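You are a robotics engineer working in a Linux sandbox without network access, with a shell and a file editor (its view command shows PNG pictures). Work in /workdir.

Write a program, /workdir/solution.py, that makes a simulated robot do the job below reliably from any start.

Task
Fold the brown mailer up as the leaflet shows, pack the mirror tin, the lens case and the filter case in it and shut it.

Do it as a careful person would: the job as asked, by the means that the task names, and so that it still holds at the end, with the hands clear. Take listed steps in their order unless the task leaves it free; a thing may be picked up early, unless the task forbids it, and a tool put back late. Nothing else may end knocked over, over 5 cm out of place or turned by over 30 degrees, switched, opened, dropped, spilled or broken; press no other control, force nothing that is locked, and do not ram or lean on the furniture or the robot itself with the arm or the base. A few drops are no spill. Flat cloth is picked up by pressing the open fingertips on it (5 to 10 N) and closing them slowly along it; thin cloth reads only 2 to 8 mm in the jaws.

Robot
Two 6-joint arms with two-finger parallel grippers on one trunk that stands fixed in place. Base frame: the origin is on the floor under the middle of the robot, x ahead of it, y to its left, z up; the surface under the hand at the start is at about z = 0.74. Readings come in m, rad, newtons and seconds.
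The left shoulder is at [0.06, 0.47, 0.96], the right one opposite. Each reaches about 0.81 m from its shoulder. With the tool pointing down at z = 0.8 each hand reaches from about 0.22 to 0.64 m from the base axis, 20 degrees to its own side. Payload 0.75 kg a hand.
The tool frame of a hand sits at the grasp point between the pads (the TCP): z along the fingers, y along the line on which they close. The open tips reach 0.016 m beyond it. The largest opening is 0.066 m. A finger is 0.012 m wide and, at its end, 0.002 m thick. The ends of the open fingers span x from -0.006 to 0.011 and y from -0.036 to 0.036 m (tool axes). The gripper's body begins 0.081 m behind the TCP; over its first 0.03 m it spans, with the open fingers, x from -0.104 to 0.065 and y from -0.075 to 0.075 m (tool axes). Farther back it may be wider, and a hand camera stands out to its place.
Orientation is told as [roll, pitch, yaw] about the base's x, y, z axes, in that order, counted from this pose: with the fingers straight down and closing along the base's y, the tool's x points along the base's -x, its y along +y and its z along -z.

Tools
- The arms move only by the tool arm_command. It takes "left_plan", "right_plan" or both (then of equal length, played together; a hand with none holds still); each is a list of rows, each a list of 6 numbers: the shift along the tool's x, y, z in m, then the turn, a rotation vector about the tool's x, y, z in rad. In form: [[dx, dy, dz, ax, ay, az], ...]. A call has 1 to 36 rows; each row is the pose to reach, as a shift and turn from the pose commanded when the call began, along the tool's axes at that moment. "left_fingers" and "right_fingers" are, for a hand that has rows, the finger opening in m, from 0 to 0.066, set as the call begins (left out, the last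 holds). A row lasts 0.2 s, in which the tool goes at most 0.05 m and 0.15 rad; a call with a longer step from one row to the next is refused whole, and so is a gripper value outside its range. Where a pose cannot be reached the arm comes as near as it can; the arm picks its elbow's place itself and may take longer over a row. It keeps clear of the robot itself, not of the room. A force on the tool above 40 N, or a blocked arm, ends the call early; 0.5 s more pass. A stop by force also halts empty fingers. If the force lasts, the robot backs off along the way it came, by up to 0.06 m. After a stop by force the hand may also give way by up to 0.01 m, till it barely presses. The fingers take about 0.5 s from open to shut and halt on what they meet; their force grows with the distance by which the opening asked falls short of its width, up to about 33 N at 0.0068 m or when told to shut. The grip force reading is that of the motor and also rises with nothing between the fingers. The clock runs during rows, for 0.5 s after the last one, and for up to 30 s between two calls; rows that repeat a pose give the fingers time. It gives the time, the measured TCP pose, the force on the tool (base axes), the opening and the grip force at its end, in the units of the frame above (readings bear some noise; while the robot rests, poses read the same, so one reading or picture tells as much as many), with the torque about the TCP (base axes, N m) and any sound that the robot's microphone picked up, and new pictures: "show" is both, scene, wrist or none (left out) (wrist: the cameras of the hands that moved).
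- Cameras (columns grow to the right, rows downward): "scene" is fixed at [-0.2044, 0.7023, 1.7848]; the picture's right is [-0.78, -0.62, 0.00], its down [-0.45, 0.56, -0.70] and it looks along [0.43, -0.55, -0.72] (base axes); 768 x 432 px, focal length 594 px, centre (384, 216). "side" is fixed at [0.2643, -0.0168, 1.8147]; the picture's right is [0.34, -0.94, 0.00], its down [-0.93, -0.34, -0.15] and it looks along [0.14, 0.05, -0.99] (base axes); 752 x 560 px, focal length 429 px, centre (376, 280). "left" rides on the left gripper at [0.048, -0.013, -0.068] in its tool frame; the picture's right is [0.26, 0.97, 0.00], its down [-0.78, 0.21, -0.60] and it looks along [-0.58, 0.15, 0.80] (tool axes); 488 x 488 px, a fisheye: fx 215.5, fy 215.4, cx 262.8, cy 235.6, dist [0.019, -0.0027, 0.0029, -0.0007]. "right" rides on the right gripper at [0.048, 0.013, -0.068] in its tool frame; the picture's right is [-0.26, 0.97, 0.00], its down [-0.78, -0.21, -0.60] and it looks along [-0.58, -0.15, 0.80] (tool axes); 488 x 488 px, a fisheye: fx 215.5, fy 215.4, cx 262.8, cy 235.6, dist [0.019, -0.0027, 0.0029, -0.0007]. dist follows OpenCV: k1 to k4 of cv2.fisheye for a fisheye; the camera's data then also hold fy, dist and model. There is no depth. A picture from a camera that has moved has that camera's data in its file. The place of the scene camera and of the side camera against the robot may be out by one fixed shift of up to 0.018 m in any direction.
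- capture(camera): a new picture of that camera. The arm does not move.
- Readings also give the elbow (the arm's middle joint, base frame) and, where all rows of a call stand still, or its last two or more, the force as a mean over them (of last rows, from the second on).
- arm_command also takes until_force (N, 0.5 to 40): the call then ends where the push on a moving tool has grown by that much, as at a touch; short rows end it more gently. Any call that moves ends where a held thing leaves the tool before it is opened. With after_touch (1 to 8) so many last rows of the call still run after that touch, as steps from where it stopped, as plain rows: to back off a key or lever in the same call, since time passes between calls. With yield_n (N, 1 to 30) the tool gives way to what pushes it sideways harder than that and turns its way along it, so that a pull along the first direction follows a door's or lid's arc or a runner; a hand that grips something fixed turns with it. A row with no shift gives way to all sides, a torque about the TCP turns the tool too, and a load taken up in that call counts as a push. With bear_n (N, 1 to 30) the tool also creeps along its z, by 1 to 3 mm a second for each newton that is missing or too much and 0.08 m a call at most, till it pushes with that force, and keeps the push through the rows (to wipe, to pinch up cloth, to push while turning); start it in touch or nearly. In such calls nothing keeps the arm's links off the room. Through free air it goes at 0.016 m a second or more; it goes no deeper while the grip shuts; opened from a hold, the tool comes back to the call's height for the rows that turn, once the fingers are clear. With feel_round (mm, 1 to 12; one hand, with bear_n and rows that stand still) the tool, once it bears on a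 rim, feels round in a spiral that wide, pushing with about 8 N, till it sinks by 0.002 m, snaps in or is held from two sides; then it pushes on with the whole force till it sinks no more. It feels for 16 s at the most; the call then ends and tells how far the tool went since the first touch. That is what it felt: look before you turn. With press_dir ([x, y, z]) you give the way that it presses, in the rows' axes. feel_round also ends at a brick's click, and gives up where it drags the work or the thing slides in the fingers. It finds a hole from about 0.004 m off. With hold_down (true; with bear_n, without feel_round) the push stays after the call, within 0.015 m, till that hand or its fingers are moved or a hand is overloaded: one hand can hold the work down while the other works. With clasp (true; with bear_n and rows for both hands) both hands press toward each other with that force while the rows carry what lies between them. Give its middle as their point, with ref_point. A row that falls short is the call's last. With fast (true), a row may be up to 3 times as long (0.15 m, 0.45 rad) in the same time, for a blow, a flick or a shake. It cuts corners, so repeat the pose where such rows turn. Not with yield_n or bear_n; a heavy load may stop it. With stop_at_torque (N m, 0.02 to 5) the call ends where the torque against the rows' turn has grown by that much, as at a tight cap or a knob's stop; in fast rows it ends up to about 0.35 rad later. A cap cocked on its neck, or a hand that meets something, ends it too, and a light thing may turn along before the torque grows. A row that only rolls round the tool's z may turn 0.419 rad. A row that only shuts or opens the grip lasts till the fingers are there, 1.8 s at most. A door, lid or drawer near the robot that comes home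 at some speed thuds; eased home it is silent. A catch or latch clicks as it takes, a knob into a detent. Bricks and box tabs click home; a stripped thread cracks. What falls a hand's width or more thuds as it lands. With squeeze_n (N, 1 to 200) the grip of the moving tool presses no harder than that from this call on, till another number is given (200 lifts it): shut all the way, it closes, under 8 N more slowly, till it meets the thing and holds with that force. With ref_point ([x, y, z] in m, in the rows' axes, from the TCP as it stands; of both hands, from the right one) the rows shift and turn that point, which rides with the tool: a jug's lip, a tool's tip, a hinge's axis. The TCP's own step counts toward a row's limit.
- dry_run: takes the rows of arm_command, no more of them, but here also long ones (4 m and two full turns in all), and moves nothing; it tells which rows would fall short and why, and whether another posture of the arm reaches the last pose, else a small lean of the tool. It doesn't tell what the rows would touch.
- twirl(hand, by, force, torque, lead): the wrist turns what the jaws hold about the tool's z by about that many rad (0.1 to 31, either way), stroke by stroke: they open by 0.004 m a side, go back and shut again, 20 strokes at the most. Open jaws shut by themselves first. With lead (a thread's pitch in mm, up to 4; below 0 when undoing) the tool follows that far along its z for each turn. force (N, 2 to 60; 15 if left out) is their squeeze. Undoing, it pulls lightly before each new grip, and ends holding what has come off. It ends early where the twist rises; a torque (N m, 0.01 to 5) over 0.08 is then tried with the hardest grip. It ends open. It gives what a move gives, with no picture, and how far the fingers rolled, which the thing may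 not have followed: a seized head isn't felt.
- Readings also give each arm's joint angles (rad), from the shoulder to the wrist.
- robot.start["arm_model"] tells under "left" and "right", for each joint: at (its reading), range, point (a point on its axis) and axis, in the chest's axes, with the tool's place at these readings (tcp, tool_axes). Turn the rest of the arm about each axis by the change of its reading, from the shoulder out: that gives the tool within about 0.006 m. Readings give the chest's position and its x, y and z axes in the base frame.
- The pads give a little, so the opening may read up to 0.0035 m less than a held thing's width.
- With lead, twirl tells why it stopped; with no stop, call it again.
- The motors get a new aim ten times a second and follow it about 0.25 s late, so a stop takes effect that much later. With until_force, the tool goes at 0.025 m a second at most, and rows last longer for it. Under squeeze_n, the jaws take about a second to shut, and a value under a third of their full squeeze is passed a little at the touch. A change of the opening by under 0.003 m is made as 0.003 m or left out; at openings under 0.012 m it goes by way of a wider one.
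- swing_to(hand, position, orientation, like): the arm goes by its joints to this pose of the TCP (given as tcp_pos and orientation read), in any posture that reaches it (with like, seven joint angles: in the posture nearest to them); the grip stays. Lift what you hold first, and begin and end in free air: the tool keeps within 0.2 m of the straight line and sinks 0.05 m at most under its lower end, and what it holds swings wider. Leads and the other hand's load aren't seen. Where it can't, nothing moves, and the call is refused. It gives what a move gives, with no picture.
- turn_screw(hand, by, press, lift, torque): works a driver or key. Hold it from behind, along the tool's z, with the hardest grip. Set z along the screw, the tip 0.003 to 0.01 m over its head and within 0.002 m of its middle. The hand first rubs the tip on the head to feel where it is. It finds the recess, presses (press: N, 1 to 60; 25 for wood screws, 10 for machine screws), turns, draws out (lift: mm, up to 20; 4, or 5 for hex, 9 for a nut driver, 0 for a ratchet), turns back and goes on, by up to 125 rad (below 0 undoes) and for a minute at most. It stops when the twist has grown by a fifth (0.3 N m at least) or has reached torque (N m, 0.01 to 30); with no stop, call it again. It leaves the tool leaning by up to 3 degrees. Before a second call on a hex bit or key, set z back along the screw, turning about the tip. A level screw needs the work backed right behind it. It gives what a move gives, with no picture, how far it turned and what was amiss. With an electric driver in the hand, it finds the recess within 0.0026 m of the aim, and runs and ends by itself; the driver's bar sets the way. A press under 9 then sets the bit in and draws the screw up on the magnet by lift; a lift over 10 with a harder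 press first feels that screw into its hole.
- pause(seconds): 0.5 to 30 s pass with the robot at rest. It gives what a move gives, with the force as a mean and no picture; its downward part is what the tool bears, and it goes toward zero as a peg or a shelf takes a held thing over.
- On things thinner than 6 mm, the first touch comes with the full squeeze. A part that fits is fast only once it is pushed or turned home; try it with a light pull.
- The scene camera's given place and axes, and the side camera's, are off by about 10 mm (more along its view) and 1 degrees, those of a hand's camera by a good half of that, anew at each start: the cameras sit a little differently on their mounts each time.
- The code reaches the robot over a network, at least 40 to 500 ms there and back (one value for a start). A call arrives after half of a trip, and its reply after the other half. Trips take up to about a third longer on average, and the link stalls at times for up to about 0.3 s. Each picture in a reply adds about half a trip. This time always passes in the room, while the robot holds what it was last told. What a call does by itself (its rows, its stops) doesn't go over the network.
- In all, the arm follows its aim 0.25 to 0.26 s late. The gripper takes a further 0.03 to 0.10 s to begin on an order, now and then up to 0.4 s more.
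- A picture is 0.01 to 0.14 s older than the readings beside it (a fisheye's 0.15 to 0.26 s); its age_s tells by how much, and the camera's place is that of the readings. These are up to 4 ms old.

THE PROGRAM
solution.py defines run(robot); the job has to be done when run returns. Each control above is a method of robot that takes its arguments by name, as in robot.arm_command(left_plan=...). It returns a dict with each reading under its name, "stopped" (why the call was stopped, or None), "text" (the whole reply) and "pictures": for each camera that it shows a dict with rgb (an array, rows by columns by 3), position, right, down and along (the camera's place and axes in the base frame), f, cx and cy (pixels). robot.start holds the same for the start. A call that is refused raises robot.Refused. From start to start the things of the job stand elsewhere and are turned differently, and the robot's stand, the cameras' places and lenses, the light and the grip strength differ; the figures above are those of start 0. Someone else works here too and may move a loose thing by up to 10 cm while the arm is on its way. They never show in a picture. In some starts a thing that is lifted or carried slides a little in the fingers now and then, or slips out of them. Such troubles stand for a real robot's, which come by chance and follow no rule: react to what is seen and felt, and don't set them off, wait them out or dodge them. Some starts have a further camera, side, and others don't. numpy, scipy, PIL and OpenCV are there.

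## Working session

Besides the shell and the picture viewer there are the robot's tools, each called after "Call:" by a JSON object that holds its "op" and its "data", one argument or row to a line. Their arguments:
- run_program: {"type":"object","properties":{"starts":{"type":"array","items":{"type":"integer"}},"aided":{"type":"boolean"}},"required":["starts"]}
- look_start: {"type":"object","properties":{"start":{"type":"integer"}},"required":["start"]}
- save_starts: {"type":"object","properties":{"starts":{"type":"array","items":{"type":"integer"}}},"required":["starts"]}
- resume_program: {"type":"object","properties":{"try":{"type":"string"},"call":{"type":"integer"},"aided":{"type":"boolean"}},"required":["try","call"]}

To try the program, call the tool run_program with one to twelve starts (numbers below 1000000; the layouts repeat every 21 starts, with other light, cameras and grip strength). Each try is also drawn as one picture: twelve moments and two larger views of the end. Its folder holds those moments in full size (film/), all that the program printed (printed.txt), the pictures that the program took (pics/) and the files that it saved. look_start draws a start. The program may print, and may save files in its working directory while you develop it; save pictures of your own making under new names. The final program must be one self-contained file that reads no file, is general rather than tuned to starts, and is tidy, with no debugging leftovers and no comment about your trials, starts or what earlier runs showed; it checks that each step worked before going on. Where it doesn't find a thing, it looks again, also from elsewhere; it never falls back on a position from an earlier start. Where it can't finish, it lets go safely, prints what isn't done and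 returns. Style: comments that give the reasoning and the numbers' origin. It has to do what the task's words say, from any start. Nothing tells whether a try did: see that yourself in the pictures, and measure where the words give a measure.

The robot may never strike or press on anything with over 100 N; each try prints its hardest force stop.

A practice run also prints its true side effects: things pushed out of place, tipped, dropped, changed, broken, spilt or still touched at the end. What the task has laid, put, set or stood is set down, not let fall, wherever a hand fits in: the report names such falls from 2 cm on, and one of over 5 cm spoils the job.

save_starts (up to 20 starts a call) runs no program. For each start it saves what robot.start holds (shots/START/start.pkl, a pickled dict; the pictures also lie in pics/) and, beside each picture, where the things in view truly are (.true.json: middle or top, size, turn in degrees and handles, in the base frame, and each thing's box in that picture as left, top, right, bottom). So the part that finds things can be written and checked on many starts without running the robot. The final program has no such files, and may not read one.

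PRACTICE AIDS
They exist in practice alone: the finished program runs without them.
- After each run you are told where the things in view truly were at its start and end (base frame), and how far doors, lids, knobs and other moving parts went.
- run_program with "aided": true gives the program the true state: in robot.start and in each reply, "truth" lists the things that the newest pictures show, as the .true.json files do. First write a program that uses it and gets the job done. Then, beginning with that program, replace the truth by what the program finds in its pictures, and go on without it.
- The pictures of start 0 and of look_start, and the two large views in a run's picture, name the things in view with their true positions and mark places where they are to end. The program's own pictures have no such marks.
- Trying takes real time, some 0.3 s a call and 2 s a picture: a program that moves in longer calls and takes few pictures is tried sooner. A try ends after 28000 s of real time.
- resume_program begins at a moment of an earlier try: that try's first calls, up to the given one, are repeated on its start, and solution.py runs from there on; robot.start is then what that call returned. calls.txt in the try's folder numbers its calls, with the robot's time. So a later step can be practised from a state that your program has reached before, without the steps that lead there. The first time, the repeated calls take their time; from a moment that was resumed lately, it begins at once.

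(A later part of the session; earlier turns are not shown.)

Call:
{"op": "run_program", "data": {
  "starts": [51,52,53,54,55,56,57,58,59,60],
  "aided": true
}}

```text
start 51: the program ran to its end; ended at 1224 s after 444 calls; force stops 0; side effects: none; picture: runs/072_start51/film.png
truly, at the start (base frame, m): brown mailer middle [0.367, 0.065, 0.741], turned -97.0 degrees; mirror tin middle [0.365, 0.356, 0.748], turned 42.0 degrees; brown mailer inside top [0.371, 0.064, 0.743], turned -97.0 degrees; lens case middle [0.554, 0.258, 0.748], turned -77.0 degrees; filter case middle [0.257, -0.204, 0.748], turned 59.0 degrees; brown mailer right outer wall middle [0.352, -0.057, 0.741], turned to -0.0 degrees (shut 90.0, open 0.0); brown mailer left inner wall middle [0.389, 0.25, 0.741], turned to -0.0 degrees (shut 90.0, open 0.0); brown mailer right wall top middle [0.349, -0.089, 0.741], turned to -0.0 degrees (shut 90.0, open 0.0); brown mailer right inner wall middle [0.345, -0.12, 0.741], turned to -0.0 degrees (shut 90.0, open 0.0); brown mailer left wall top middle [0.385, 0.219, 0.741], turned to -0.0 degrees (shut 90.0, open 0.0); brown mailer right front ear middle [0.275, -0.037, 0.741], turned to -0.0 degrees (shut 90.0, open 0.0); brown mailer right back ear middle [0.432, -0.056, 0.741], turned to 0.0 degrees (shut 90.0, open 0.0); brown mailer left outer wall middle [0.381, 0.186, 0.741], turned to -0.0 degrees (shut 90.0, open 0.0); brown mailer left front ear middle [0.302, 0.186, 0.741], turned to -0.0 degrees (shut 90.0, open 0.0); brown mailer front wall middle [0.287, 0.074, 0.741], turned to 0.0 degrees (shut 90.0, open 0.0); brown mailer back wall middle [0.447, 0.055, 0.741], turned to -0.0 degrees (shut 90.0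, open 0.0)
truly, at the end (base frame, m): brown mailer middle [0.396, -0.004, 0.741], turned -91.0 degrees; mirror tin middle [0.421, 0.049, 0.751], turned -122.0 degrees; brown mailer inside top [0.4, -0.004, 0.743], turned -91.0 degrees; lens case middle [0.416, -0.051, 0.751], turned 89.0 degrees; filter case middle [0.397, -0.007, 0.751], turned 178.0 degrees; brown mailer right wall top middle [0.395, -0.094, 0.8], turned to 86.8 degrees (shut 90.0, open 0.0); brown mailer left wall top middle [0.398, 0.087, 0.799], turned to 92.0 degrees (shut 90.0, open 0.0); brown mailer right outer wall middle [0.395, -0.097, 0.771], turned to 89.5 degrees (shut 90.0, open 0.0); brown mailer left outer wall middle [0.398, 0.09, 0.771], turned to 89.5 degrees (shut 90.0, open 0.0); brown mailer right inner wall middle [0.395, -0.09, 0.772], turned to 92.5 degrees (shut 90.0, open 0.0); brown mailer right lid wing middle [0.396, -0.084, 0.776], turned to 94.2 degrees (shut 90.0, open 0.0); brown mailer right back ear middle [0.423, -0.094, 0.769], turned to 89.5 degrees (shut 90.0, open 0.0); brown mailer left lid wing middle [0.399, 0.077, 0.776], turned to 94.6 degrees (shut 90.0, open 0.0); brown mailer left inner wall middle [0.398, 0.083, 0.771], turned to 87.2 degrees (shut 90.0, open 0.0); brown mailer right front ear middle [0.365, -0.093, 0.769], turned to 89.7 degrees (shut 90.0, open 0.0); brown mailer left back ear middle [0.427, 0.086, 0.769], turned to 89.5 degrees (shut 90.0, open 0.0)
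truly, parts that move: brown mailer right outer wall turns from 90 (shut) to 0 (open) degrees: -0 at the start, -0.1 to 90.6 on the way, 89.5 at the end; brown mailer left inner wall turns from 90 (shut) to 0 (open) degrees: -0 at the start, -0 to 109.1 on the way, 87.2 at the end; brown mailer right wall top turns from 90 (shut) to 0 (open) degrees: -0 at the start, -0.1 to 99.2 on the way, 86.8 at the end; brown mailer right inner wall turns from 90 (shut) to 0 (open) degrees: -0 at the start, -0 to 109.3 on the way, 92.5 at the end; brown mailer left wall top turns from 90 (shut) to 0 (open) degrees: -0 at the start, -0.1 to 99.8 on the way, 92 at the end; brown mailer right front ear turns from 90 (shut) to 0 (open) degrees: -0 at the start, -44 to 172 on the way, 89.7 at the end; brown mailer right back ear turns from 90 (shut) to 0 (open) degrees: 0 at the start, -11.6 to 172 on the way, 89.5 at the end; brown mailer left outer wall turns from 90 (shut) to 0 (open) degrees: -0 at the start, -0.2 to 90.5 on the way, 89.5 at the end
left [] 1223.7

start 52: the program ran to its end; ended at 1217 s after 457 calls; force stops 0; side effects: none; picture: runs/072_start52/film.png
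truly, at the start (base frame, m): brown mailer middle [0.385, -0.022, 0.741], turned -46.0 degrees; mirror tin middle [0.328, 0.214, 0.748], turned 29.0 degrees; brown mailer inside top [0.388, -0.019, 0.743], turned -46.0 degrees; lens case middle [0.337, 0.366, 0.748], turned -14.0 degrees; filter case middle [0.5, -0.262, 0.748], turned 92.0 degrees; brown mailer front wall middle [0.327, -0.078, 0.741], turned to 0.0 degrees (shut 90.0, open 0.0); brown mailer right front ear middle [0.406, -0.158, 0.741], turned to -0.0 degrees (shut 90.0, open 0.0); brown mailer right outer wall middle [0.47, -0.11, 0.741], turned to -0.0 degrees (shut 90.0, open 0.0); brown mailer left front ear middle [0.25, 0.004, 0.741], turned to -0.0 degrees (shut 90.0, open 0.0); brown mailer back wall middle [0.443, 0.034, 0.741], turned to -0.0 degrees (shut 90.0, open 0.0); brown mailer right wall top middle [0.492, -0.133, 0.741], turned to -0.0 degrees (shut 90.0, open 0.0); brown mailer left outer wall middle [0.299, 0.066, 0.741], turned to -0.0 degrees (shut 90.0, open 0.0); brown mailer right back ear middle [0.52, -0.048, 0.741], turned to 0.0 degrees (shut 90.0, open 0.0); brown mailer right inner wall middle [0.514, -0.156, 0.741], turned to -0.0 degrees (shut 90.0, open 0.0); brown mailer left wall top middle [0.277, 0.089, 0.741], turned to -0.0 degrees (shut 90.0, open 0.0); brown mailer left back ear middle [0.363, 0.114, 0.741], turned to 0.0 degrees (shut 90.0, open 0.0)
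truly, at the end (base frame, m): brown mailer middle [0.398, -0.005, 0.741], turned -91.0 degrees; mirror tin middle [0.419, 0.047, 0.751], turned -105.0 degrees; brown mailer inside top [0.402, -0.005, 0.743], turned -91.0 degrees; lens case middle [0.419, -0.054, 0.751], turned 179.0 degrees; filter case middle [0.393, -0.005, 0.751], turned 178.0 degrees; brown mailer right wall top middle [0.396, -0.095, 0.799], turned to 94.8 degrees (shut 90.0, open 0.0); brown mailer left wall top middle [0.399, 0.085, 0.799], turned to 92.1 degrees (shut 90.0, open 0.0); brown mailer right outer wall middle [0.396, -0.098, 0.771], turned to 89.5 degrees (shut 90.0, open 0.0); brown mailer left outer wall middle [0.399, 0.089, 0.771], turned to 89.5 degrees (shut 90.0, open 0.0); brown mailer right lid wing middle [0.397, -0.085, 0.776], turned to 94.9 degrees (shut 90.0, open 0.0); brown mailer right inner wall middle [0.396, -0.091, 0.771], turned to 84.5 degrees (shut 90.0, open 0.0); brown mailer right back ear middle [0.424, -0.096, 0.769], turned to 89.5 degrees (shut 90.0, open 0.0); brown mailer left lid wing middle [0.4, 0.076, 0.776], turned to 94.2 degrees (shut 90.0, open 0.0); brown mailer left inner wall middle [0.399, 0.081, 0.771], turned to 87.2 degrees (shut 90.0, open 0.0); brown mailer left front ear middle [0.37, 0.086, 0.769], turned to 89.5 degrees (shut 90.0, open 0.0); brown mailer left back ear middle [0.428, 0.085, 0.769], turned to 89.5 degrees (shut 90.0, open 0.0)
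truly, parts that move: brown mailer front wall turns from 90 (shut) to 0 (open) degrees: 0 at the start, 0 to 147.8 on the way, 89.2 at the end; brown mailer right front ear turns from 90 (shut) to 0 (open) degrees: -0 at the start, -27 to 172 on the way, 89.4 at the end; brown mailer right outer wall turns from 90 (shut) to 0 (open) degrees: -0 at the start, -0 to 90.6 on the way, 89.5 at the end; brown mailer left front ear turns from 90 (shut) to 0 (open) degrees: -0 at the start, -27 to 172 on the way, 89.5 at the end; brown mailer back wall turns from 90 (shut) to 0 (open) degrees: -0 at the start, -0 to 91.3 on the way, 91.2 at the end; brown mailer right wall top turns from 90 (shut) to 0 (open) degrees: -0 at the start, -0.1 to 99.2 on the way, 94.8 at the end; brown mailer left outer wall turns from 90 (shut) to 0 (open) degrees: -0 at the start, -0.2 to 90.5 on the way, 89.5 at the end; brown mailer right back ear turns from 90 (shut) to 0 (open) degrees: 0 at the start, -11.2 to 172 on the way, 89.5 at the end
left [] 1216.5

start 53: the program ran to its end; ended at 1198 s after 472 calls; force stops 0; side effects: none; picture: runs/072_start53/film.png
truly, at the start (base frame, m): brown mailer middle [0.241, 0.065, 0.741], turned -104.0 degrees; mirror tin middle [0.336, 0.46, 0.748], turned -21.0 degrees; brown mailer inside top [0.245, 0.064, 0.743], turned -104.0 degrees; lens case middle [0.431, 0.274, 0.748], turned -173.0 degrees; filter case middle [0.382, -0.246, 0.748], turned -178.0 degrees; brown mailer right back ear middle [0.29, -0.063, 0.741], turned to 0.0 degrees (shut 90.0, open 0.0); brown mailer back wall middle [0.319, 0.045, 0.741], turned to -0.0 degrees (shut 90.0, open 0.0); brown mailer right outer wall middle [0.211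, -0.054, 0.741], turned to -0.0 degrees (shut 90.0, open 0.0); brown mailer right lid wing middle [0.37, -0.074, 0.741], turned to 0.0 degrees (shut 90.0, open 0.0); brown mailer lid middle [0.396, 0.026, 0.741], turned to -0.0 degrees (shut 90.0, open 0.0); brown mailer right wall top middle [0.203, -0.085, 0.741], turned to -0.0 degrees (shut 90.0, open 0.0); brown mailer right inner wall middle [0.195, -0.116, 0.741], turned to 0.0 degrees (shut 90.0, open 0.0); brown mailer left inner wall middle [0.287, 0.246, 0.741], turned to -0.0 degrees (shut 90.0, open 0.0); brown mailer front wall middle [0.163, 0.085, 0.741], turned to 0.0 degrees (shut 90.0, open 0.0); brown mailer left back ear middle [0.345, 0.155, 0.741], turned to 0.0 degrees (shut 90.0, open 0.0); brown mailer tuck flap middle [0.468, 0.007, 0.741], turned to -0.0 degrees (shut 90.0, open 0.0)
truly, at the end (base frame, m): brown mailer middle [0.391, 0.006, 0.741], turned -87.0 degrees; mirror tin middle [0.41, 0.057, 0.751], turned 161.0 degrees; lens case middle [0.414, -0.043, 0.751], turned 4.0 degrees; filter case middle [0.389, 0.007, 0.751], turned 2.0 degrees; brown mailer right wall top middle [0.396, -0.084, 0.799], turned to 94.8 degrees (shut 90.0, open 0.0); brown mailer left wall top middle [0.386, 0.096, 0.799], turned to 91.9 degrees (shut 90.0, open 0.0); brown mailer right outer wall middle [0.396, -0.088, 0.771], turned to 89.5 degrees (shut 90.0, open 0.0); brown mailer right lid wing middle [0.396, -0.075, 0.776], turned to 93.5 degrees (shut 90.0, open 0.0); brown mailer right inner wall middle [0.395, -0.08, 0.771], turned to 84.4 degrees (shut 90.0, open 0.0); brown mailer left outer wall middle [0.386, 0.099, 0.771], turned to 89.5 degrees (shut 90.0, open 0.0); brown mailer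 right back ear middle [0.424, -0.083, 0.769], turned to 89.5 degrees (shut 90.0, open 0.0); brown mailer left lid wing middle [0.387, 0.087, 0.776], turned to 93.2 degrees (shut 90.0, open 0.0); brown mailer left back ear middle [0.414, 0.097, 0.769], turned to 89.5 degrees (shut 90.0, open 0.0); brown mailer left inner wall middle [0.386, 0.092, 0.771], turned to 87.4 degrees (shut 90.0, open 0.0); brown mailer left front ear middle [0.356, 0.094, 0.769], turned to 89.4 degrees (shut 90.0, open 0.0); brown mailer lid middle [0.391, 0.006, 0.797], turned to 91.5 degrees (shut 90.0, open 0.0)
truly, parts that move: brown mailer right back ear turns from 90 (shut) to 0 (open) degrees: 0 at the start, -24.5 to 172 on the way, 89.5 at the end; brown mailer back wall turns from 90 (shut) to 0 (open) degrees: -0 at the start, -0 to 91.8 on the way, 91.2 at the end; brown mailer right outer wall turns from 90 (shut) to 0 (open) degrees: -0 at the start, -0 to 90.5 on the way, 89.5 at the end; brown mailer right lid wing turns from 90 (shut) to 0 (open) degrees: 0 at the start, -19 to 172 on the way, 93.5 at the end; brown mailer lid turns from 90 (shut) to 0 (open) degrees: -0 at the start, -26.7 to 91.5 on the way, 91.5 at the end; brown mailer right wall top turns from 90 (shut) to 0 (open) degrees: -0 at the start, -0 to 99 on the way, 94.8 at the end; brown mailer right inner wall turns from 90 (shut) to 0 (open) degrees: 0 at the start, 0 to 108.7 on the way, 84.4 at the end; brown mailer left inner wall turns from 90 (shut) to 0 (open) degrees: -0 at the start, -0 to 110.3 on the way, 87.4 at the end
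left [] 1197.9

start 54: the program ran to its end; ended at 1233 s after 494 calls; force stops 0; side effects: none; picture: runs/072_start54/film.png
truly, at the start (base frame, m): brown mailer middle [0.469, 0.025, 0.741], turned 49.0 degrees; mirror tin middle [0.349, 0.326, 0.748], turned -52.0 degrees; brown mailer inside top [0.466, 0.027, 0.743], turned 49.0 degrees; lens case middle [0.531, 0.273, 0.748], turned 27.0 degrees; filter case middle [0.402, -0.314, 0.748], turned -90.0 degrees; brown mailer left wall top middle [0.367, -0.092, 0.741], turned to -0.0 degrees (shut 90.0, open 0.0); brown mailer left outer wall middle [0.388, -0.068, 0.741], turned to -0.0 degrees (shut 90.0, open 0.0); brown mailer left inner wall middle [0.347, -0.116, 0.741], turned to -0.0 degrees (shut 90.0, open 0.0); brown mailer left back ear middle [0.335, -0.008, 0.741], turned to 0.0 degrees (shut 90.0, open 0.0); brown mailer left front ear middle [0.455, -0.112, 0.741], turned to -0.0 degrees (shut 90.0, open 0.0); brown mailer left lid wing middle [0.28, 0.051, 0.741], turned to 0.0 degrees (shut 90.0, open 0.0); brown mailer back wall middle [0.408, 0.078, 0.741], turned to -0.0 degrees (shut 90.0, open 0.0); brown mailer front wall middle [0.529, -0.028, 0.741], turned to 0.0 degrees (shut 90.0, open 0.0); brown mailer lid middle [0.348, 0.129, 0.741], turned to -0.0 degrees (shut 90.0, open 0.0); brown mailer tuck flap middle [0.291, 0.178, 0.741], turned to -0.0 degrees (shut 90.0, open 0.0); brown mailer right lid wing middle [0.416, 0.207, 0.741], turned to 0.0 degrees (shut 90.0, open 0.0)
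truly, at the end (base frame, m): brown mailer middle [0.406, 0.003, 0.741], turned -92.0 degrees; brown mailer inside top [0.41, 0.003, 0.743], turned -92.0 degrees; lens case middle [0.425, -0.047, 0.751], turned -93.0 degrees; filter case middle [0.408, 0.003, 0.751], turned -2.0 degrees; brown mailer right wall top middle [0.404, -0.087, 0.799], turned to 94.8 degrees (shut 90.0, open 0.0); brown mailer left wall top middle [0.409, 0.094, 0.799], turned to 92.4 degrees (shut 90.0, open 0.0); brown mailer left outer wall middle [0.409, 0.097, 0.771], turned to 89.5 degrees (shut 90.0, open 0.0); brown mailer right outer wall middle [0.404, -0.09, 0.771], turned to 89.5 degrees (shut 90.0, open 0.0); brown mailer right lid wing middle [0.405, -0.077, 0.776], turned to 93.5 degrees (shut 90.0, open 0.0); brown mailer left inner wall middle [0.409, 0.09, 0.771], turned to 86.8 degrees (shut 90.0, open 0.0); brown mailer right inner wall middle [0.404, -0.083, 0.771], turned to 84.5 degrees (shut 90.0, open 0.0); brown mailer left lid wing middle [0.409, 0.083, 0.776], turned to 97.4 degrees (shut 90.0, open 0.0); brown mailer left front ear middle [0.379, 0.094, 0.769], turned to 89.4 degrees (shut 90.0, open 0.0); brown mailer right back ear middle [0.432, -0.087, 0.769], turned to 89.5 degrees (shut 90.0, open 0.0); brown mailer left back ear middle [0.437, 0.093, 0.769], turned to 89.5 degrees (shut 90.0, open 0.0); brown mailer right front ear middle [0.374, -0.086, 0.769], turned to 89.4 degrees (shut 90.0, open 0.0)
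truly, parts that move: brown mailer left wall top turns from 90 (shut) to 0 (open) degrees: -0 at the start, -0.1 to 99.6 on the way, 92.4 at the end; brown mailer left outer wall turns from 90 (shut) to 0 (open) degrees: -0 at the start, -0.2 to 90.4 on the way, 89.5 at the end; brown mailer left inner wall turns from 90 (shut) to 0 (open) degrees: -0 at the start, -0 to 108.7 on the way, 86.8 at the end; brown mailer left back ear turns from 90 (shut) to 0 (open) degrees: 0 at the start, -12.8 to 172 on the way, 89.5 at the end; brown mailer left front ear turns from 90 (shut) to 0 (open) degrees: -0 at the start, -25 to 172 on the way, 89.4 at the end; brown mailer left lid wing turns from 90 (shut) to 0 (open) degrees: 0 at the start, 0 to 172 on the way, 97.4 at the end; brown mailer back wall turns from 90 (shut) to 0 (open) degrees: -0 at the start, -0 to 91.3 on the way, 91.2 at the end; brown mailer front wall turns from 90 (shut) to 0 (open) degrees: 0 at the start, 0 to 147.1 on the way, 89.3 at the end
left [] 1233.1

start 55: the program ran to its end; ended at 1295 s after 484 calls; force stops 0; side effects: none; picture: runs/072_start55/film.png
truly, at the start (base frame, m): brown mailer middle [0.395, 0.006, 0.741], turned 80.0 degrees; mirror tin middle [0.311, 0.278, 0.748], turned 133.0 degrees; brown mailer inside top [0.391, 0.007, 0.743], turned 80.0 degrees; lens case middle [0.576, 0.226, 0.748], turned -42.0 degrees; filter case middle [0.296, -0.397, 0.748], turned -165.0 degrees; brown mailer right inner wall middle [0.427, 0.189, 0.741], turned to -0.0 degrees (shut 90.0, open 0.0); brown mailer right wall top middle [0.422, 0.158, 0.741], turned to -0.0 degrees (shut 90.0, open 0.0); brown mailer left outer wall middle [0.374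, -0.115, 0.741], turned to -0.0 degrees (shut 90.0, open 0.0); brown mailer left wall top middle [0.369, -0.147, 0.741], turned to -0.0 degrees (shut 90.0, open 0.0); brown mailer left back ear middle [0.298, -0.091, 0.741], turned to 0.0 degrees (shut 90.0, open 0.0); brown mailer right outer wall middle [0.416, 0.127, 0.741], turned to -0.0 degrees (shut 90.0, open 0.0); brown mailer left inner wall middle [0.364, -0.178, 0.741], turned to -0.0 degrees (shut 90.0, open 0.0); brown mailer right back ear middle [0.337, 0.13, 0.741], turned to 0.0 degrees (shut 90.0, open 0.0); brown mailer left front ear middle [0.454, -0.118, 0.741], turned to -0.0 degrees (shut 90.0, open 0.0); brown mailer left lid wing middle [0.22, -0.068, 0.741], turned to 0.0 degrees (shut 90.0, open 0.0); brown mailer right front ear middle [0.492, 0.103, 0.741], turned to -0.0 degrees (shut 90.0, open 0.0)
truly, at the end (base frame, m): brown mailer middle [0.394, 0.0, 0.741], turned -92.0 degrees; mirror tin middle [0.418, 0.051, 0.751], turned -8.0 degrees; brown mailer inside top [0.398, 0.0, 0.743], turned -92.0 degrees; lens case middle [0.413, -0.051, 0.751], turned 179.0 degrees; filter case middle [0.388, 0.001, 0.751], turned -3.0 degrees; brown mailer right wall top middle [0.39, -0.09, 0.799], turned to 92.9 degrees (shut 90.0, open 0.0); brown mailer left wall top middle [0.397, 0.09, 0.799], turned to 92.4 degrees (shut 90.0, open 0.0); brown mailer right outer wall middle [0.39, -0.093, 0.771], turned to 89.5 degrees (shut 90.0, open 0.0); brown mailer left outer wall middle [0.397, 0.093, 0.771], turned to 89.5 degrees (shut 90.0, open 0.0); brown mailer right lid wing middle [0.392, -0.081, 0.776], turned to 93.5 degrees (shut 90.0, open 0.0); brown mailer left lid wing middle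 [0.398, 0.08, 0.776], turned to 94.0 degrees (shut 90.0, open 0.0); brown mailer right inner wall middle [0.39, -0.086, 0.771], turned to 86.4 degrees (shut 90.0, open 0.0); brown mailer left inner wall middle [0.397, 0.086, 0.771], turned to 86.9 degrees (shut 90.0, open 0.0); brown mailer right back ear middle [0.419, -0.091, 0.769], turned to 89.5 degrees (shut 90.0, open 0.0); brown mailer left front ear middle [0.368, 0.091, 0.769], turned to 89.5 degrees (shut 90.0, open 0.0); brown mailer left back ear middle [0.426, 0.089, 0.769], turned to 89.5 degrees (shut 90.0, open 0.0)
truly, parts that move: brown mailer right inner wall turns from 90 (shut) to 0 (open) degrees: -0 at the start, -0 to 108.5 on the way, 86.4 at the end; brown mailer right wall top turns from 90 (shut) to 0 (open) degrees: -0 at the start, -0.2 to 98.8 on the way, 92.9 at the end; brown mailer left outer wall turns from 90 (shut) to 0 (open) degrees: -0 at the start, -0.2 to 90.5 on the way, 89.5 at the end; brown mailer left wall top turns from 90 (shut) to 0 (open) degrees: -0 at the start, -0.1 to 99.7 on the way, 92.4 at the end; brown mailer left back ear turns from 90 (shut) to 0 (open) degrees: 0 at the start, -13.1 to 172 on the way, 89.5 at the end; brown mailer right outer wall turns from 90 (shut) to 0 (open) degrees: -0 at the start, -0 to 90.5 on the way, 89.5 at the end; brown mailer left inner wall turns from 90 (shut) to 0 (open) degrees: -0 at the start, -0 to 107.5 on the way, 86.9 at the end; brown mailer right back ear turns from 90 (shut) to 0 (open) degrees: 0 at the start, -13.1 to 172 on the way, 89.5 at the end
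left [] 1295.0

start 56: the program ran to its end; ended at 1300 s after 498 calls; force stops 0; side effects: none; picture: runs/072_start56/film.png
truly, at the start (base frame, m): brown mailer middle [0.399, 0.007, 0.741], turned 146.0 degrees; mirror tin middle [0.523, 0.163, 0.748], turned -172.0 degrees; brown mailer inside top [0.397, 0.004, 0.743], turned 146.0 degrees; lens case middle [0.298, 0.235, 0.748], turned 153.0 degrees; filter case middle [0.369, -0.279, 0.748], turned 66.0 degrees; brown mailer lid middle [0.31, -0.125, 0.741], turned to -0.0 degrees (shut 90.0, open 0.0); brown mailer left lid wing middle [0.395, -0.183, 0.741], turned to 0.0 degrees (shut 90.0, open 0.0); brown mailer back wall middle [0.354, -0.059, 0.741], turned to -0.0 degrees (shut 90.0, open 0.0); brown mailer tuck flap middle [0.268, -0.187, 0.741], turned to -0.0 degrees (shut 90.0, open 0.0); brown mailer left back ear middle [0.448, -0.121, 0.741], turned to 0.0 degrees (shut 90.0, open 0.0); brown mailer right wall top middle [0.271, 0.094, 0.741], turned to -0.0 degrees (shut 90.0, open 0.0); brown mailer right lid wing middle [0.224, -0.067, 0.741], turned to 0.0 degrees (shut 90.0, open 0.0); brown mailer right inner wall middle [0.245, 0.112, 0.741], turned to -0.0 degrees (shut 90.0, open 0.0); brown mailer right outer wall middle [0.298, 0.076, 0.741], turned to -0.0 degrees (shut 90.0, open 0.0); brown mailer right back ear middle [0.262, 0.005, 0.741], turned to 0.0 degrees (shut 90.0, open 0.0); brown mailer right front ear middle [0.351, 0.136, 0.741], turned to -0.0 degrees (shut 90.0, open 0.0)
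truly, at the end (base frame, m): brown mailer middle [0.391, -0.001, 0.741], turned -94.0 degrees; mirror tin middle [0.415, 0.048, 0.751], turned 33.0 degrees; brown mailer inside top [0.395, -0.001, 0.743], turned -94.0 degrees; lens case middle [0.414, -0.051, 0.751], turned -3.0 degrees; filter case middle [0.391, -0.003, 0.751], turned 173.0 degrees; brown mailer left wall top middle [0.397, 0.089, 0.799], turned to 93.6 degrees (shut 90.0, open 0.0); brown mailer right wall top middle [0.385, -0.091, 0.799], turned to 90.6 degrees (shut 90.0, open 0.0); brown mailer left outer wall middle [0.397, 0.093, 0.771], turned to 89.5 degrees (shut 90.0, open 0.0); brown mailer left front ear middle [0.368, 0.091, 0.769], turned to 89.4 degrees (shut 90.0, open 0.0); brown mailer left lid wing middle [0.398, 0.08, 0.776], turned to 93.4 degrees (shut 90.0, open 0.0); brown mailer right outer wall middle [0.384, -0.094, 0.771], turned to 89.5 degrees (shut 90.0, open 0.0); brown mailer left inner wall middle [0.397, 0.085, 0.771], turned to 85.6 degrees (shut 90.0, open 0.0); brown mailer right back ear middle [0.413, -0.093, 0.769], turned to 89.5 degrees (shut 90.0, open 0.0); brown mailer right inner wall middle [0.385, -0.087, 0.771], turned to 88.7 degrees (shut 90.0, open 0.0); brown mailer right lid wing middle [0.387, -0.079, 0.776], turned to 98.9 degrees (shut 90.0, open 0.0); brown mailer left back ear middle [0.425, 0.087, 0.769], turned to 89.5 degrees (shut 90.0, open 0.0)
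truly, parts that move: brown mailer lid turns from 90 (shut) to 0 (open) degrees: -0 at the start, -27.2 to 91.5 on the way, 91.5 at the end; brown mailer left lid wing turns from 90 (shut) to 0 (open) degrees: 0 at the start, 0 to 172 on the way, 93.4 at the end; brown mailer back wall turns from 90 (shut) to 0 (open) degrees: -0 at the start, -0 to 91.4 on the way, 91.2 at the end; brown mailer tuck flap turns from 90 (shut) to 0 (open) degrees: -0 at the start, -0 to 116.4 on the way, 88 at the end; brown mailer left back ear turns from 90 (shut) to 0 (open) degrees: 0 at the start, -11.1 to 172 on the way, 89.5 at the end; brown mailer right wall top turns from 90 (shut) to 0 (open) degrees: -0 at the start, -0.1 to 99.3 on the way, 90.6 at the end; brown mailer right lid wing turns from 90 (shut) to 0 (open) degrees: 0 at the start, -19.1 to 172 on the way, 98.9 at the end; brown mailer right inner wall turns from 90 (shut) to 0 (open) degrees: -0 at the start, -0 to 109.1 on the way, 88.7 at the end
left [] 1299.4

start 57: the program ran to its end; ended at 1640 s after 561 calls; force stops 2, the hardest at 61 N; side effects: none; picture: runs/072_start57/film.png
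truly, at the start (base frame, m): brown mailer middle [0.404, 0.127, 0.741], turned 158.0 degrees; mirror tin middle [0.568, 0.445, 0.748], turned 21.0 degrees; brown mailer inside top [0.402, 0.123, 0.743], turned 158.0 degrees; lens case middle [0.353, 0.51, 0.748], turned -56.0 degrees; filter case middle [0.455, -0.242, 0.748], turned -30.0 degrees; brown mailer lid middle [0.344, -0.021, 0.741], turned to -0.0 degrees (shut 90.0, open 0.0); brown mailer tuck flap middle [0.316, -0.09, 0.741], turned to -0.0 degrees (shut 90.0, open 0.0); brown mailer back wall middle [0.374, 0.052, 0.741], turned to -0.0 degrees (shut 90.0, open 0.0); brown mailer left lid wing middle [0.439, -0.06, 0.741], turned to 0.0 degrees (shut 90.0, open 0.0); brown mailer right lid wing middle [0.248, 0.018, 0.741], turned to 0.0 degrees (shut 90.0, open 0.0); brown mailer left back ear middle [0.478, 0.012, 0.741], turned to 0.0 degrees (shut 90.0, open 0.0); brown mailer right back ear middle [0.27, 0.096, 0.741], turned to 0.0 degrees (shut 90.0, open 0.0); brown mailer right front ear middle [0.33, 0.243, 0.741], turned to -0.0 degrees (shut 90.0, open 0.0); brown mailer left outer wall middle [0.517, 0.081, 0.741], turned to -0.0 degrees (shut 90.0, open 0.0); brown mailer right outer wall middle [0.29, 0.173, 0.741], turned to -0.0 degrees (shut 90.0, open 0.0); brown mailer right inner wall middle [0.231, 0.197, 0.741], turned to -0.0 degrees (shut 90.0, open 0.0)
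truly, at the end (base frame, m): brown mailer middle [0.392, 0.002, 0.741], turned -90.0 degrees; mirror tin middle [0.568, 0.445, 0.748], turned 21.0 degrees; brown mailer inside top [0.396, 0.002, 0.743], turned -90.0 degrees; lens case middle [0.413, 0.048, 0.751], turned 87.0 degrees; filter case middle [0.387, -0.022, 0.751], turned 179.0 degrees; brown mailer left lid wing middle [0.452, 0.105, 0.849], turned to 0.5 degrees (shut 90.0, open 0.0); brown mailer right lid wing middle [0.452, -0.101, 0.849], turned to -2.3 degrees (shut 90.0, open 0.0); brown mailer left wall top middle [0.392, 0.092, 0.799], turned to 94.3 degrees (shut 90.0, open 0.0); brown mailer right wall top middle [0.391, -0.088, 0.8], turned to 87.2 degrees (shut 90.0, open 0.0); brown mailer left outer wall middle [0.392, 0.095, 0.771], turned to 89.5 degrees (shut 90.0, open 0.0); brown mailer left front ear middle [0.363, 0.092, 0.769], turned to 89.4 degrees (shut 90.0, open 0.0); brown mailer left inner wall middle [0.392, 0.088, 0.771], turned to 85.0 degrees (shut 90.0, open 0.0); brown mailer left back ear middle [0.421, 0.092, 0.769], turned to 89.4 degrees (shut 90.0, open 0.0); brown mailer tuck flap middle [0.465, 0.002, 0.923], turned to 0.1 degrees (shut 90.0, open 0.0); brown mailer right outer wall middle [0.391, -0.092, 0.771], turned to 89.5 degrees (shut 90.0, open 0.0); brown mailer right inner wall middle [0.391, -0.084, 0.772], turned to 92.1 degrees (shut 90.0, open 0.0)
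truly, parts that move: brown mailer lid turns from 90 (shut) to 0 (open) degrees: -0 at the start, -28.6 to 31.8 on the way, -9.2 at the end; brown mailer tuck flap turns from 90 (shut) to 0 (open) degrees: -0 at the start, -0 to 0.2 on the way, 0.1 at the end; brown mailer back wall turns from 90 (shut) to 0 (open) degrees: -0 at the start, -0 to 92 on the way, 89.5 at the end; brown mailer left lid wing turns from 90 (shut) to 0 (open) degrees: 0 at the start, 0 to 0.7 on the way, 0.5 at the end; brown mailer right lid wing turns from 90 (shut) to 0 (open) degrees: 0 at the start, -18.9 to 38.4 on the way, -2.3 at the end; brown mailer left back ear turns from 90 (shut) to 0 (open) degrees: 0 at the start, -11.2 to 172 on the way, 89.4 at the end; brown mailer right back ear turns from 90 (shut) to 0 (open) degrees: 0 at the start, -11.2 to 172 on the way, 89.8 at the end; brown mailer right front ear turns from 90 (shut) to 0 (open) degrees: -0 at the start, -47.7 to 172 on the way, 89.9 at the end
A step was broken off: what is to be dragged lies out of reach.
A step was broken off: what is to be dragged lies out of reach.
A step was broken off: the mirror tin is not in the fingers.
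A step was broken off: a hand met too much force.
A step was broken off: what is to be dragged lies out of reach.
Held up at packing: only these are seen in the mailer: lens case, filter case.
A step was broken off: what is to be dragged lies out of reach.
A step was broken off: what is to be dragged lies out of reach.
A step was broken off: what is to be dragged lies out of reach.
A step was broken off: what is to be dragged lies out of reach.
A step was broken off: what is to be dragged lies out of reach.
Held up at packing: only these are seen in the mailer: lens case, filter case.
A step was broken off: what is to be dragged lies out of reach.
A step was broken off: what is to be dragged lies out of reach.
A step was broken off: what is to be dragged lies out of reach.
A step was broken off: what is to be dragged lies out of reach.
A step was broken off: what is to be dragged lies out of reach.
Held up at packing: only these are seen in the mailer: lens case, filter case.
left ['packing', 'the wings and the tuck flap', 'shutting the lid'] 1640.3

start 58: the program ran to its end; ended at 1304 s after 495 calls; force stops 0; side effects: none; picture: runs/072_start58/film.png
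truly, at the start (base frame, m): brown mailer middle [0.466, 0.053, 0.741], turned 72.0 degrees; mirror tin middle [0.55, 0.388, 0.748], turned -75.0 degrees; brown mailer inside top [0.462, 0.054, 0.743], turned 72.0 degrees; lens case middle [0.322, 0.313, 0.748], turned -160.0 degrees; filter case middle [0.329, -0.153, 0.748], turned 117.0 degrees; brown mailer right lid wing middle [0.347, 0.201, 0.741], turned to 0.0 degrees (shut 90.0, open 0.0); brown mailer right inner wall middle [0.524, 0.23, 0.741], turned to -0.0 degrees (shut 90.0, open 0.0); brown mailer right back ear middle [0.426, 0.185, 0.741], turned to 0.0 degrees (shut 90.0, open 0.0); brown mailer left lid wing middle [0.282, 0.005, 0.741], turned to 0.0 degrees (shut 90.0, open 0.0); brown mailer right wall top middle [0.514, 0.2, 0.741], turned to -0.0 degrees (shut 90.0, open 0.0); brown mailer left back ear middle [0.355, -0.029, 0.741], turned to 0.0 degrees (shut 90.0, open 0.0); brown mailer right outer wall middle [0.504, 0.169, 0.741], turned to -0.0 degrees (shut 90.0, open 0.0); brown mailer left wall top middle [0.417, -0.094, 0.741], turned to -0.0 degrees (shut 90.0, open 0.0); brown mailer left inner wall middle [0.407, -0.124, 0.741], turned to -0.0 degrees (shut 90.0, open 0.0); brown mailer left outer wall middle [0.427, -0.063, 0.741], turned to -0.0 degrees (shut 90.0, open 0.0); brown mailer lid middle [0.314, 0.103, 0.741], turned to -0.0 degrees (shut 90.0, open 0.0)
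truly, at the end (base frame, m): brown mailer middle [0.397, -0.007, 0.741], turned -94.0 degrees; mirror tin middle [0.421, 0.045, 0.751], turned 23.0 degrees; brown mailer inside top [0.401, -0.007, 0.743], turned -94.0 degrees; lens case middle [0.414, -0.056, 0.751], turned 91.0 degrees; filter case middle [0.398, -0.009, 0.751], turned 174.0 degrees; brown mailer left wall top middle [0.403, 0.083, 0.799], turned to 91.7 degrees (shut 90.0, open 0.0); brown mailer right wall top middle [0.391, -0.097, 0.799], turned to 94.0 degrees (shut 90.0, open 0.0); brown mailer left outer wall middle [0.403, 0.086, 0.771], turned to 89.5 degrees (shut 90.0, open 0.0); brown mailer right outer wall middle [0.391, -0.1, 0.771], turned to 89.6 degrees (shut 90.0, open 0.0); brown mailer left lid wing middle [0.403, 0.073, 0.776], turned to 94.1 degrees (shut 90.0, open 0.0); brown mailer left inner wall middle [0.403, 0.079, 0.771], turned to 87.6 degrees (shut 90.0, open 0.0); brown mailer left front ear middle [0.374, 0.085, 0.769], turned to 89.4 degrees (shut 90.0, open 0.0); brown mailer right lid wing middle [0.393, -0.087, 0.776], turned to 94.0 degrees (shut 90.0, open 0.0); brown mailer right back ear middle [0.42, -0.099, 0.769], turned to 89.5 degrees (shut 90.0, open 0.0); brown mailer right inner wall middle [0.392, -0.093, 0.771], turned to 85.2 degrees (shut 90.0, open 0.0); brown mailer left back ear middle [0.431, 0.081, 0.769], turned to 89.5 degrees (shut 90.0, open 0.0)
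truly, parts that move: brown mailer right lid wing turns from 90 (shut) to 0 (open) degrees: 0 at the start, -19.4 to 172 on the way, 94 at the end; brown mailer right inner wall turns from 90 (shut) to 0 (open) degrees: -0 at the start, -0 to 110.6 on the way, 85.2 at the end; brown mailer right back ear turns from 90 (shut) to 0 (open) degrees: 0 at the start, -11.7 to 172 on the way, 89.5 at the end; brown mailer left lid wing turns from 90 (shut) to 0 (open) degrees: 0 at the start, -0.6 to 172 on the way, 94.1 at the end; brown mailer right wall top turns from 90 (shut) to 0 (open) degrees: -0 at the start, -0.1 to 99.3 on the way, 94 at the end; brown mailer left back ear turns from 90 (shut) to 0 (open) degrees: 0 at the start, -11.7 to 172 on the way, 89.5 at the end; brown mailer right outer wall turns from 90 (shut) to 0 (open) degrees: -0 at the start, -0 to 90.6 on the way, 89.6 at the end; brown mailer left wall top turns from 90 (shut) to 0 (open) degrees: -0 at the start, -0.1 to 99.8 on the way, 91.7 at the end
A step was broken off: the mirror tin is not in the fingers.
left [] 1304.1

start 59: the program ran to its end; ended at 1266 s after 477 calls; force stops 0; side effects: none; picture: runs/072_start59/film.png
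truly, at the start (base frame, m): brown mailer middle [0.39, 0.069, 0.741], turned 101.0 degrees; mirror tin middle [0.271, 0.334, 0.748], turned 45.0 degrees; brown mailer inside top [0.386, 0.068, 0.743], turned 101.0 degrees; lens case middle [0.358, 0.347, 0.748], turned 101.0 degrees; filter case middle [0.373, -0.294, 0.748], turned 71.0 degrees; brown mailer left back ear middle [0.333, -0.056, 0.741], turned to 0.0 degrees (shut 90.0, open 0.0); brown mailer left outer wall middle [0.413, -0.052, 0.741], turned to -0.0 degrees (shut 90.0, open 0.0); brown mailer left wall top middle [0.418, -0.083, 0.741], turned to -0.0 degrees (shut 90.0, open 0.0); brown mailer back wall middle [0.311, 0.054, 0.741], turned to -0.0 degrees (shut 90.0, open 0.0); brown mailer left lid wing middle [0.252, -0.062, 0.741], turned to 0.0 degrees (shut 90.0, open 0.0); brown mailer left inner wall middle [0.424, -0.114, 0.741], turned to -0.0 degrees (shut 90.0, open 0.0); brown mailer lid middle [0.233, 0.039, 0.741], turned to -0.0 degrees (shut 90.0, open 0.0); brown mailer right inner wall middle [0.356, 0.252, 0.741], turned to 0.0 degrees (shut 90.0, open 0.0); brown mailer right front ear middle [0.447, 0.194, 0.741], turned to -0.0 degrees (shut 90.0, open 0.0); brown mailer left front ear middle [0.488, -0.027, 0.741], turned to -0.0 degrees (shut 90.0, open 0.0); brown mailer right wall top middle [0.361, 0.221, 0.741], turned to -0.0 degrees (shut 90.0, open 0.0)
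truly, at the end (base frame, m): brown mailer middle [0.386, 0.007, 0.741], turned -90.0 degrees; mirror tin middle [0.409, 0.057, 0.751], turned -104.0 degrees; brown mailer inside top [0.39, 0.007, 0.743], turned -90.0 degrees; lens case middle [0.409, -0.04, 0.751], turned -90.0 degrees; filter case middle [0.384, 0.007, 0.751], turned -178.0 degrees; brown mailer right wall top middle [0.387, -0.083, 0.799], turned to 93.8 degrees (shut 90.0, open 0.0); brown mailer left wall top middle [0.386, 0.097, 0.799], turned to 92.3 degrees (shut 90.0, open 0.0); brown mailer right outer wall middle [0.387, -0.086, 0.771], turned to 89.5 degrees (shut 90.0, open 0.0); brown mailer right lid wing middle [0.388, -0.073, 0.776], turned to 94.1 degrees (shut 90.0, open 0.0); brown mailer right inner wall middle [0.387, -0.079, 0.771], turned to 85.5 degrees (shut 90.0, open 0.0); brown mailer left outer wall middle [0.386, 0.101, 0.771], turned to 89.5 degrees (shut 90.0, open 0.0); brown mailer right back ear middle [0.415, -0.083, 0.769], turned to 89.5 degrees (shut 90.0, open 0.0); brown mailer right front ear middle [0.357, -0.083, 0.769], turned to 89.4 degrees (shut 90.0, open 0.0); brown mailer left lid wing middle [0.387, 0.088, 0.776], turned to 94.0 degrees (shut 90.0, open 0.0); brown mailer left inner wall middle [0.386, 0.094, 0.771], turned to 86.9 degrees (shut 90.0, open 0.0); brown mailer left back ear middle [0.415, 0.097, 0.769], turned to 89.5 degrees (shut 90.0, open 0.0)
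truly, parts that move: brown mailer left back ear turns from 90 (shut) to 0 (open) degrees: 0 at the start, -13.2 to 172 on the way, 89.5 at the end; brown mailer left outer wall turns from 90 (shut) to 0 (open) degrees: -0 at the start, -0.2 to 90.5 on the way, 89.5 at the end; brown mailer left wall top turns from 90 (shut) to 0 (open) degrees: -0 at the start, -0.1 to 99.8 on the way, 92.3 at the end; brown mailer back wall turns from 90 (shut) to 0 (open) degrees: -0 at the start, -0 to 91.5 on the way, 91.2 at the end; brown mailer left lid wing turns from 90 (shut) to 0 (open) degrees: 0 at the start, 0 to 172 on the way, 94 at the end; brown mailer left inner wall turns from 90 (shut) to 0 (open) degrees: -0 at the start, -0 to 108.6 on the way, 86.9 at the end; brown mailer lid turns from 90 (shut) to 0 (open) degrees: -0 at the start, -26.7 to 91.5 on the way, 91.5 at the end; brown mailer right inner wall turns from 90 (shut) to 0 (open) degrees: 0 at the start, 0 to 109 on the way, 85.5 at the end
left [] 1265.5

start 60: the program ran to its end; ended at 1184 s after 444 calls; force stops 0; side effects: none; picture: runs/072_start60/film.png
truly, at the start (base frame, m): brown mailer middle [0.416, -0.021, 0.741], turned -171.0 degrees; mirror tin middle [0.364, 0.377, 0.748], turned 78.0 degrees; brown mailer inside top [0.416, -0.025, 0.743], turned -171.0 degrees; lens case middle [0.493, 0.304, 0.748], turned 12.0 degrees; filter case middle [0.317, -0.319, 0.748], turned -159.0 degrees; brown mailer right back ear middle [0.316, -0.116, 0.741], turned to 0.0 degrees (shut 90.0, open 0.0); brown mailer right lid wing middle [0.338, -0.194, 0.741], turned to 0.0 degrees (shut 90.0, open 0.0); brown mailer right outer wall middle [0.294, -0.039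, 0.741], turned to -0.0 degrees (shut 90.0, open 0.0); brown mailer back wall middle [0.428, -0.1, 0.741], turned to -0.0 degrees (shut 90.0, open 0.0); brown mailer right wall top middle [0.262, -0.044, 0.741], turned to -0.0 degrees (shut 90.0, open 0.0); brown mailer lid middle [0.439, -0.178, 0.741], turned to -0.0 degrees (shut 90.0, open 0.0); brown mailer right inner wall middle [0.231, -0.049, 0.741], turned to -0.0 degrees (shut 90.0, open 0.0); brown mailer right front ear middle [0.292, 0.041, 0.741], turned to -0.0 degrees (shut 90.0, open 0.0); brown mailer tuck flap middle [0.451, -0.253, 0.741], turned to -0.0 degrees (shut 90.0, open 0.0); brown mailer front wall middle [0.403, 0.059, 0.741], turned to 0.0 degrees (shut 90.0, open 0.0); brown mailer left back ear middle [0.539, -0.082, 0.741], turned to 0.0 degrees (shut 90.0, open 0.0)
truly, at the end (base frame, m): brown mailer middle [0.404, -0.009, 0.741], turned -89.0 degrees; mirror tin middle [0.426, 0.044, 0.751], turned -84.0 degrees; brown mailer inside top [0.408, -0.009, 0.743], turned -89.0 degrees; lens case middle [0.429, -0.057, 0.751], turned -177.0 degrees; filter case middle [0.408, -0.008, 0.751], turned 0.0 degrees; brown mailer right wall top middle [0.406, -0.099, 0.799], turned to 94.8 degrees (shut 90.0, open 0.0); brown mailer left wall top middle [0.403, 0.081, 0.799], turned to 92.2 degrees (shut 90.0, open 0.0); brown mailer right outer wall middle [0.406, -0.103, 0.771], turned to 89.5 degrees (shut 90.0, open 0.0); brown mailer right lid wing middle [0.407, -0.089, 0.776], turned to 94.3 degrees (shut 90.0, open 0.0); brown mailer right inner wall middle [0.406, -0.095, 0.771], turned to 84.4 degrees (shut 90.0, open 0.0); brown mailer left outer wall middle [0.403, 0.085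, 0.771], turned to 89.5 degrees (shut 90.0, open 0.0); brown mailer right front ear middle [0.376, -0.1, 0.769], turned to 89.4 degrees (shut 90.0, open 0.0); brown mailer right back ear middle [0.434, -0.099, 0.769], turned to 89.5 degrees (shut 90.0, open 0.0); brown mailer left lid wing middle [0.404, 0.071, 0.776], turned to 94.3 degrees (shut 90.0, open 0.0); brown mailer left inner wall middle [0.403, 0.077, 0.771], turned to 87.0 degrees (shut 90.0, open 0.0); brown mailer left back ear middle [0.432, 0.081, 0.769], turned to 89.5 degrees (shut 90.0, open 0.0)
truly, parts that move: brown mailer right back ear turns from 90 (shut) to 0 (open) degrees: 0 at the start, -10.8 to 172 on the way, 89.5 at the end; brown mailer right lid wing turns from 90 (shut) to 0 (open) degrees: 0 at the start, -18.4 to 172 on the way, 94.3 at the end; brown mailer right outer wall turns from 90 (shut) to 0 (open) degrees: -0 at the start, -0 to 90.6 on the way, 89.5 at the end; brown mailer back wall turns from 90 (shut) to 0 (open) degrees: -0 at the start, -0 to 91.3 on the way, 91.2 at the end; brown mailer right wall top turns from 90 (shut) to 0 (open) degrees: -0 at the start, -0.3 to 99.2 on the way, 94.8 at the end; brown mailer lid turns from 90 (shut) to 0 (open) degrees: -0 at the start, -25.7 to 91.5 on the way, 91.5 at the end; brown mailer right inner wall turns from 90 (shut) to 0 (open) degrees: -0 at the start, -0 to 109.2 on the way, 84.4 at the end; brown mailer right front ear turns from 90 (shut) to 0 (open) degrees: -0 at the start, -45.2 to 172 on the way, 89.4 at the end
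left [] 1183.2
```

```bash
cd /workdir; cut -c1-220 runs/072_start57/log.txt | sed -E 's/ (f[0-9]+ b.*)\|/ |/' | awk 'NR<14 || NR>32' | head -70; grep -E "mirr[0-9]" runs/069_start36/log.txt
```

```text
  lens18 [-7.0, 0.0, 92.0] 0.65
  filt18 [-1.0, 2.0, 183.0] 0.55
  mirr18 [96.0, -941.0, -21.0] 0.46
19 59s survey 12 1.0 1.7 404 127 158  | -3 -1 0 
  filt1 [-1.0, -2.0, 180.0] 0.71
30 81s park l 404 127 158  | -2 -1 0 
33 91s drag l 371 38 159  | -3 -1 -0 
36 100s drag l 360 40 -172  | -3 -1 0 
39 110s drag l 333 33 -136  | -2 -1 0 
42 120s drag l 325 8 -98  | -2 -1 0 
45 128s drag l 321 3 -92  | -3 -1 -0 
  lens16 [-7.0, -2.0, 92.0] 0.70
  filt16 [-3.0, 1.0, 1.0] 0.38
281 736s lift_side l 411 0 -89 | -3 -0 1 lbe+5
305 789s roll_side l 412 2 -88 | -2 -1 -0 lt+10 li-10
312 808s seat_side l 412 2 -88 | -3 -0 -0 lt-4 li+5
  mirr1 None 0.05
  mirr2 [96.0, -941.0, -21.0] 0.47
  TROUBLE 314 what is to be dragged lies out of reach ['put_in', '__enter__', 'carrying']
319 830s put_in l 412 2 -88 | -2 -0 -0 lt-4 li+5
  inside {} []
329 855s carry r 391 0 -90 | -2 -1 0 lt-4 li+5
  mirr2 [-8.0, -1.0, -21.0] 0.53
  mirr1 None 0.05
  mirr2 [-8.0, -1.0, -21.0] 0.54
  mirr1 None 0.00
  mirr2 [-8.0, -1.0, -21.0] 0.50
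  mirr1 None 0.00
  mirr2 [96.0, -941.0, -21.0] 0.46
  TROUBLE 336 what is to be dragged lies out of reach ['put_in', '__enter__', 'carrying']
341 896s put_in l 391 0 -90 | -2 -1 0 lt-4 li+5
  inside {} []
  mirr2 [96.0, -941.0, -21.0] 0.46
  mirr1 [110.0, -937.0, -21.0] 0.35
  TROUBLE 348 the mirror tin is not in the fingers ['put_in', '__enter__', 'carrying']
353 938s put_in l 391 0 -90 | -2 -1 0 lt-4 li+5
  inside {} []
  mirr1 [154.0, -933.0, -21.0] 0.38
  mirr1 [160.0, -929.0, -21.0] 0.32
  STOP 359 draw_nearer:891 stopped in row 11 (right hand): the force on the tool passed its limit at 49 N (the readings are from after the stop); the command
  TROUBLE 359 a hand met too much force ['put_in', '__enter__', 'carrying']
  STOP 362 let_go:304 stopped in row 1 (right hand): the force on the tool passed its limit at 61 N (the readings are from after the stop); the commande
367 974s put_in l 391 0 -90 | -2 -1 0 lt-4 li+5
  inside {} []
  mirr2 [110.0, -199.0, -21.0] 0.37
  mirr1 [160.0, -315.0, -21.0] 0.29
  TROUBLE 371 what is to be dragged lies out of reach ['put_in', '__enter__', 'carrying']
376 1004s put_in l 391 0 -90 | -2 -1 0 lt-4 li+5
  inside {} []
  lens1 [-7.0, 0.0, 92.0] 0.77
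392 1049s put_in l 391 0 -90 | -2 -1 0 lt-4 li+5
  inside {'lens': [-27.0, 14.0]} [('lens', -24.0, 14.0, 11.0, 179)]
402 1081s draw_to_end l 391 0 -90 | -3 0 0 lbe-147 lo-51 lt-4 li+5 0.86
  inside {'lens': [-49.0, 26.0]} [('lens', -49.0, 26.0, 11.0, 178)]
  filt1 [-1.0, -1.0, 1.0] 0.78
417 1121s put_in l 391 0 -90 | -2 -1 0 lt-4 li+5
  inside {'lens': [-52.0, 26.0], 'filt': [24.0, -4.0]} [('lens', -49.0, 26.0, 11.0, 178), ('filt', 24.0, -4.0, 11.0, -91)]
427 1153s draw_to_end l 392 2 -90 | -3 -1 -0 lt-4 li+5
  inside {'lens': [-48.0, 22.0], 'filt': [24.0, -3.0]} [('lens', -46.0, 21.0, 11.0, 177), ('filt', 24.0, -5.0, 11.0, -91)]
HELD UP only these are seen in the mailer: lens case, filter case 429
434 1174s draw_to_end l 392 2 -90 | -3 -1 -0 lt-4 li+5
  mirr2 [-8.0, -1.0, -21.0] 0.55
  mirr1 None 0.05
  mirr2 [-8.0, -1.0, -21.0] 0.40
  mirr1 None 0.05
  mirr2 [-8.0, -1.0, -21.0] 0.62
  mirr1 None 0.00
  mirr2 [110.0, -183.0, -21.0] 0.37
  mirr1 [166.0, -267.0, -21.0] 0.39
  TROUBLE 442 what is to be dragged lies out of reach ['put_in', '__enter__', 'carrying']
  mirr18 [-4.0, -1.0, -21.0] 0.60
  mirr16 [-6.0, 1.0, -21.0] 0.57
  mirr1 [-6.0, 1.0, -21.0] 0.66
```

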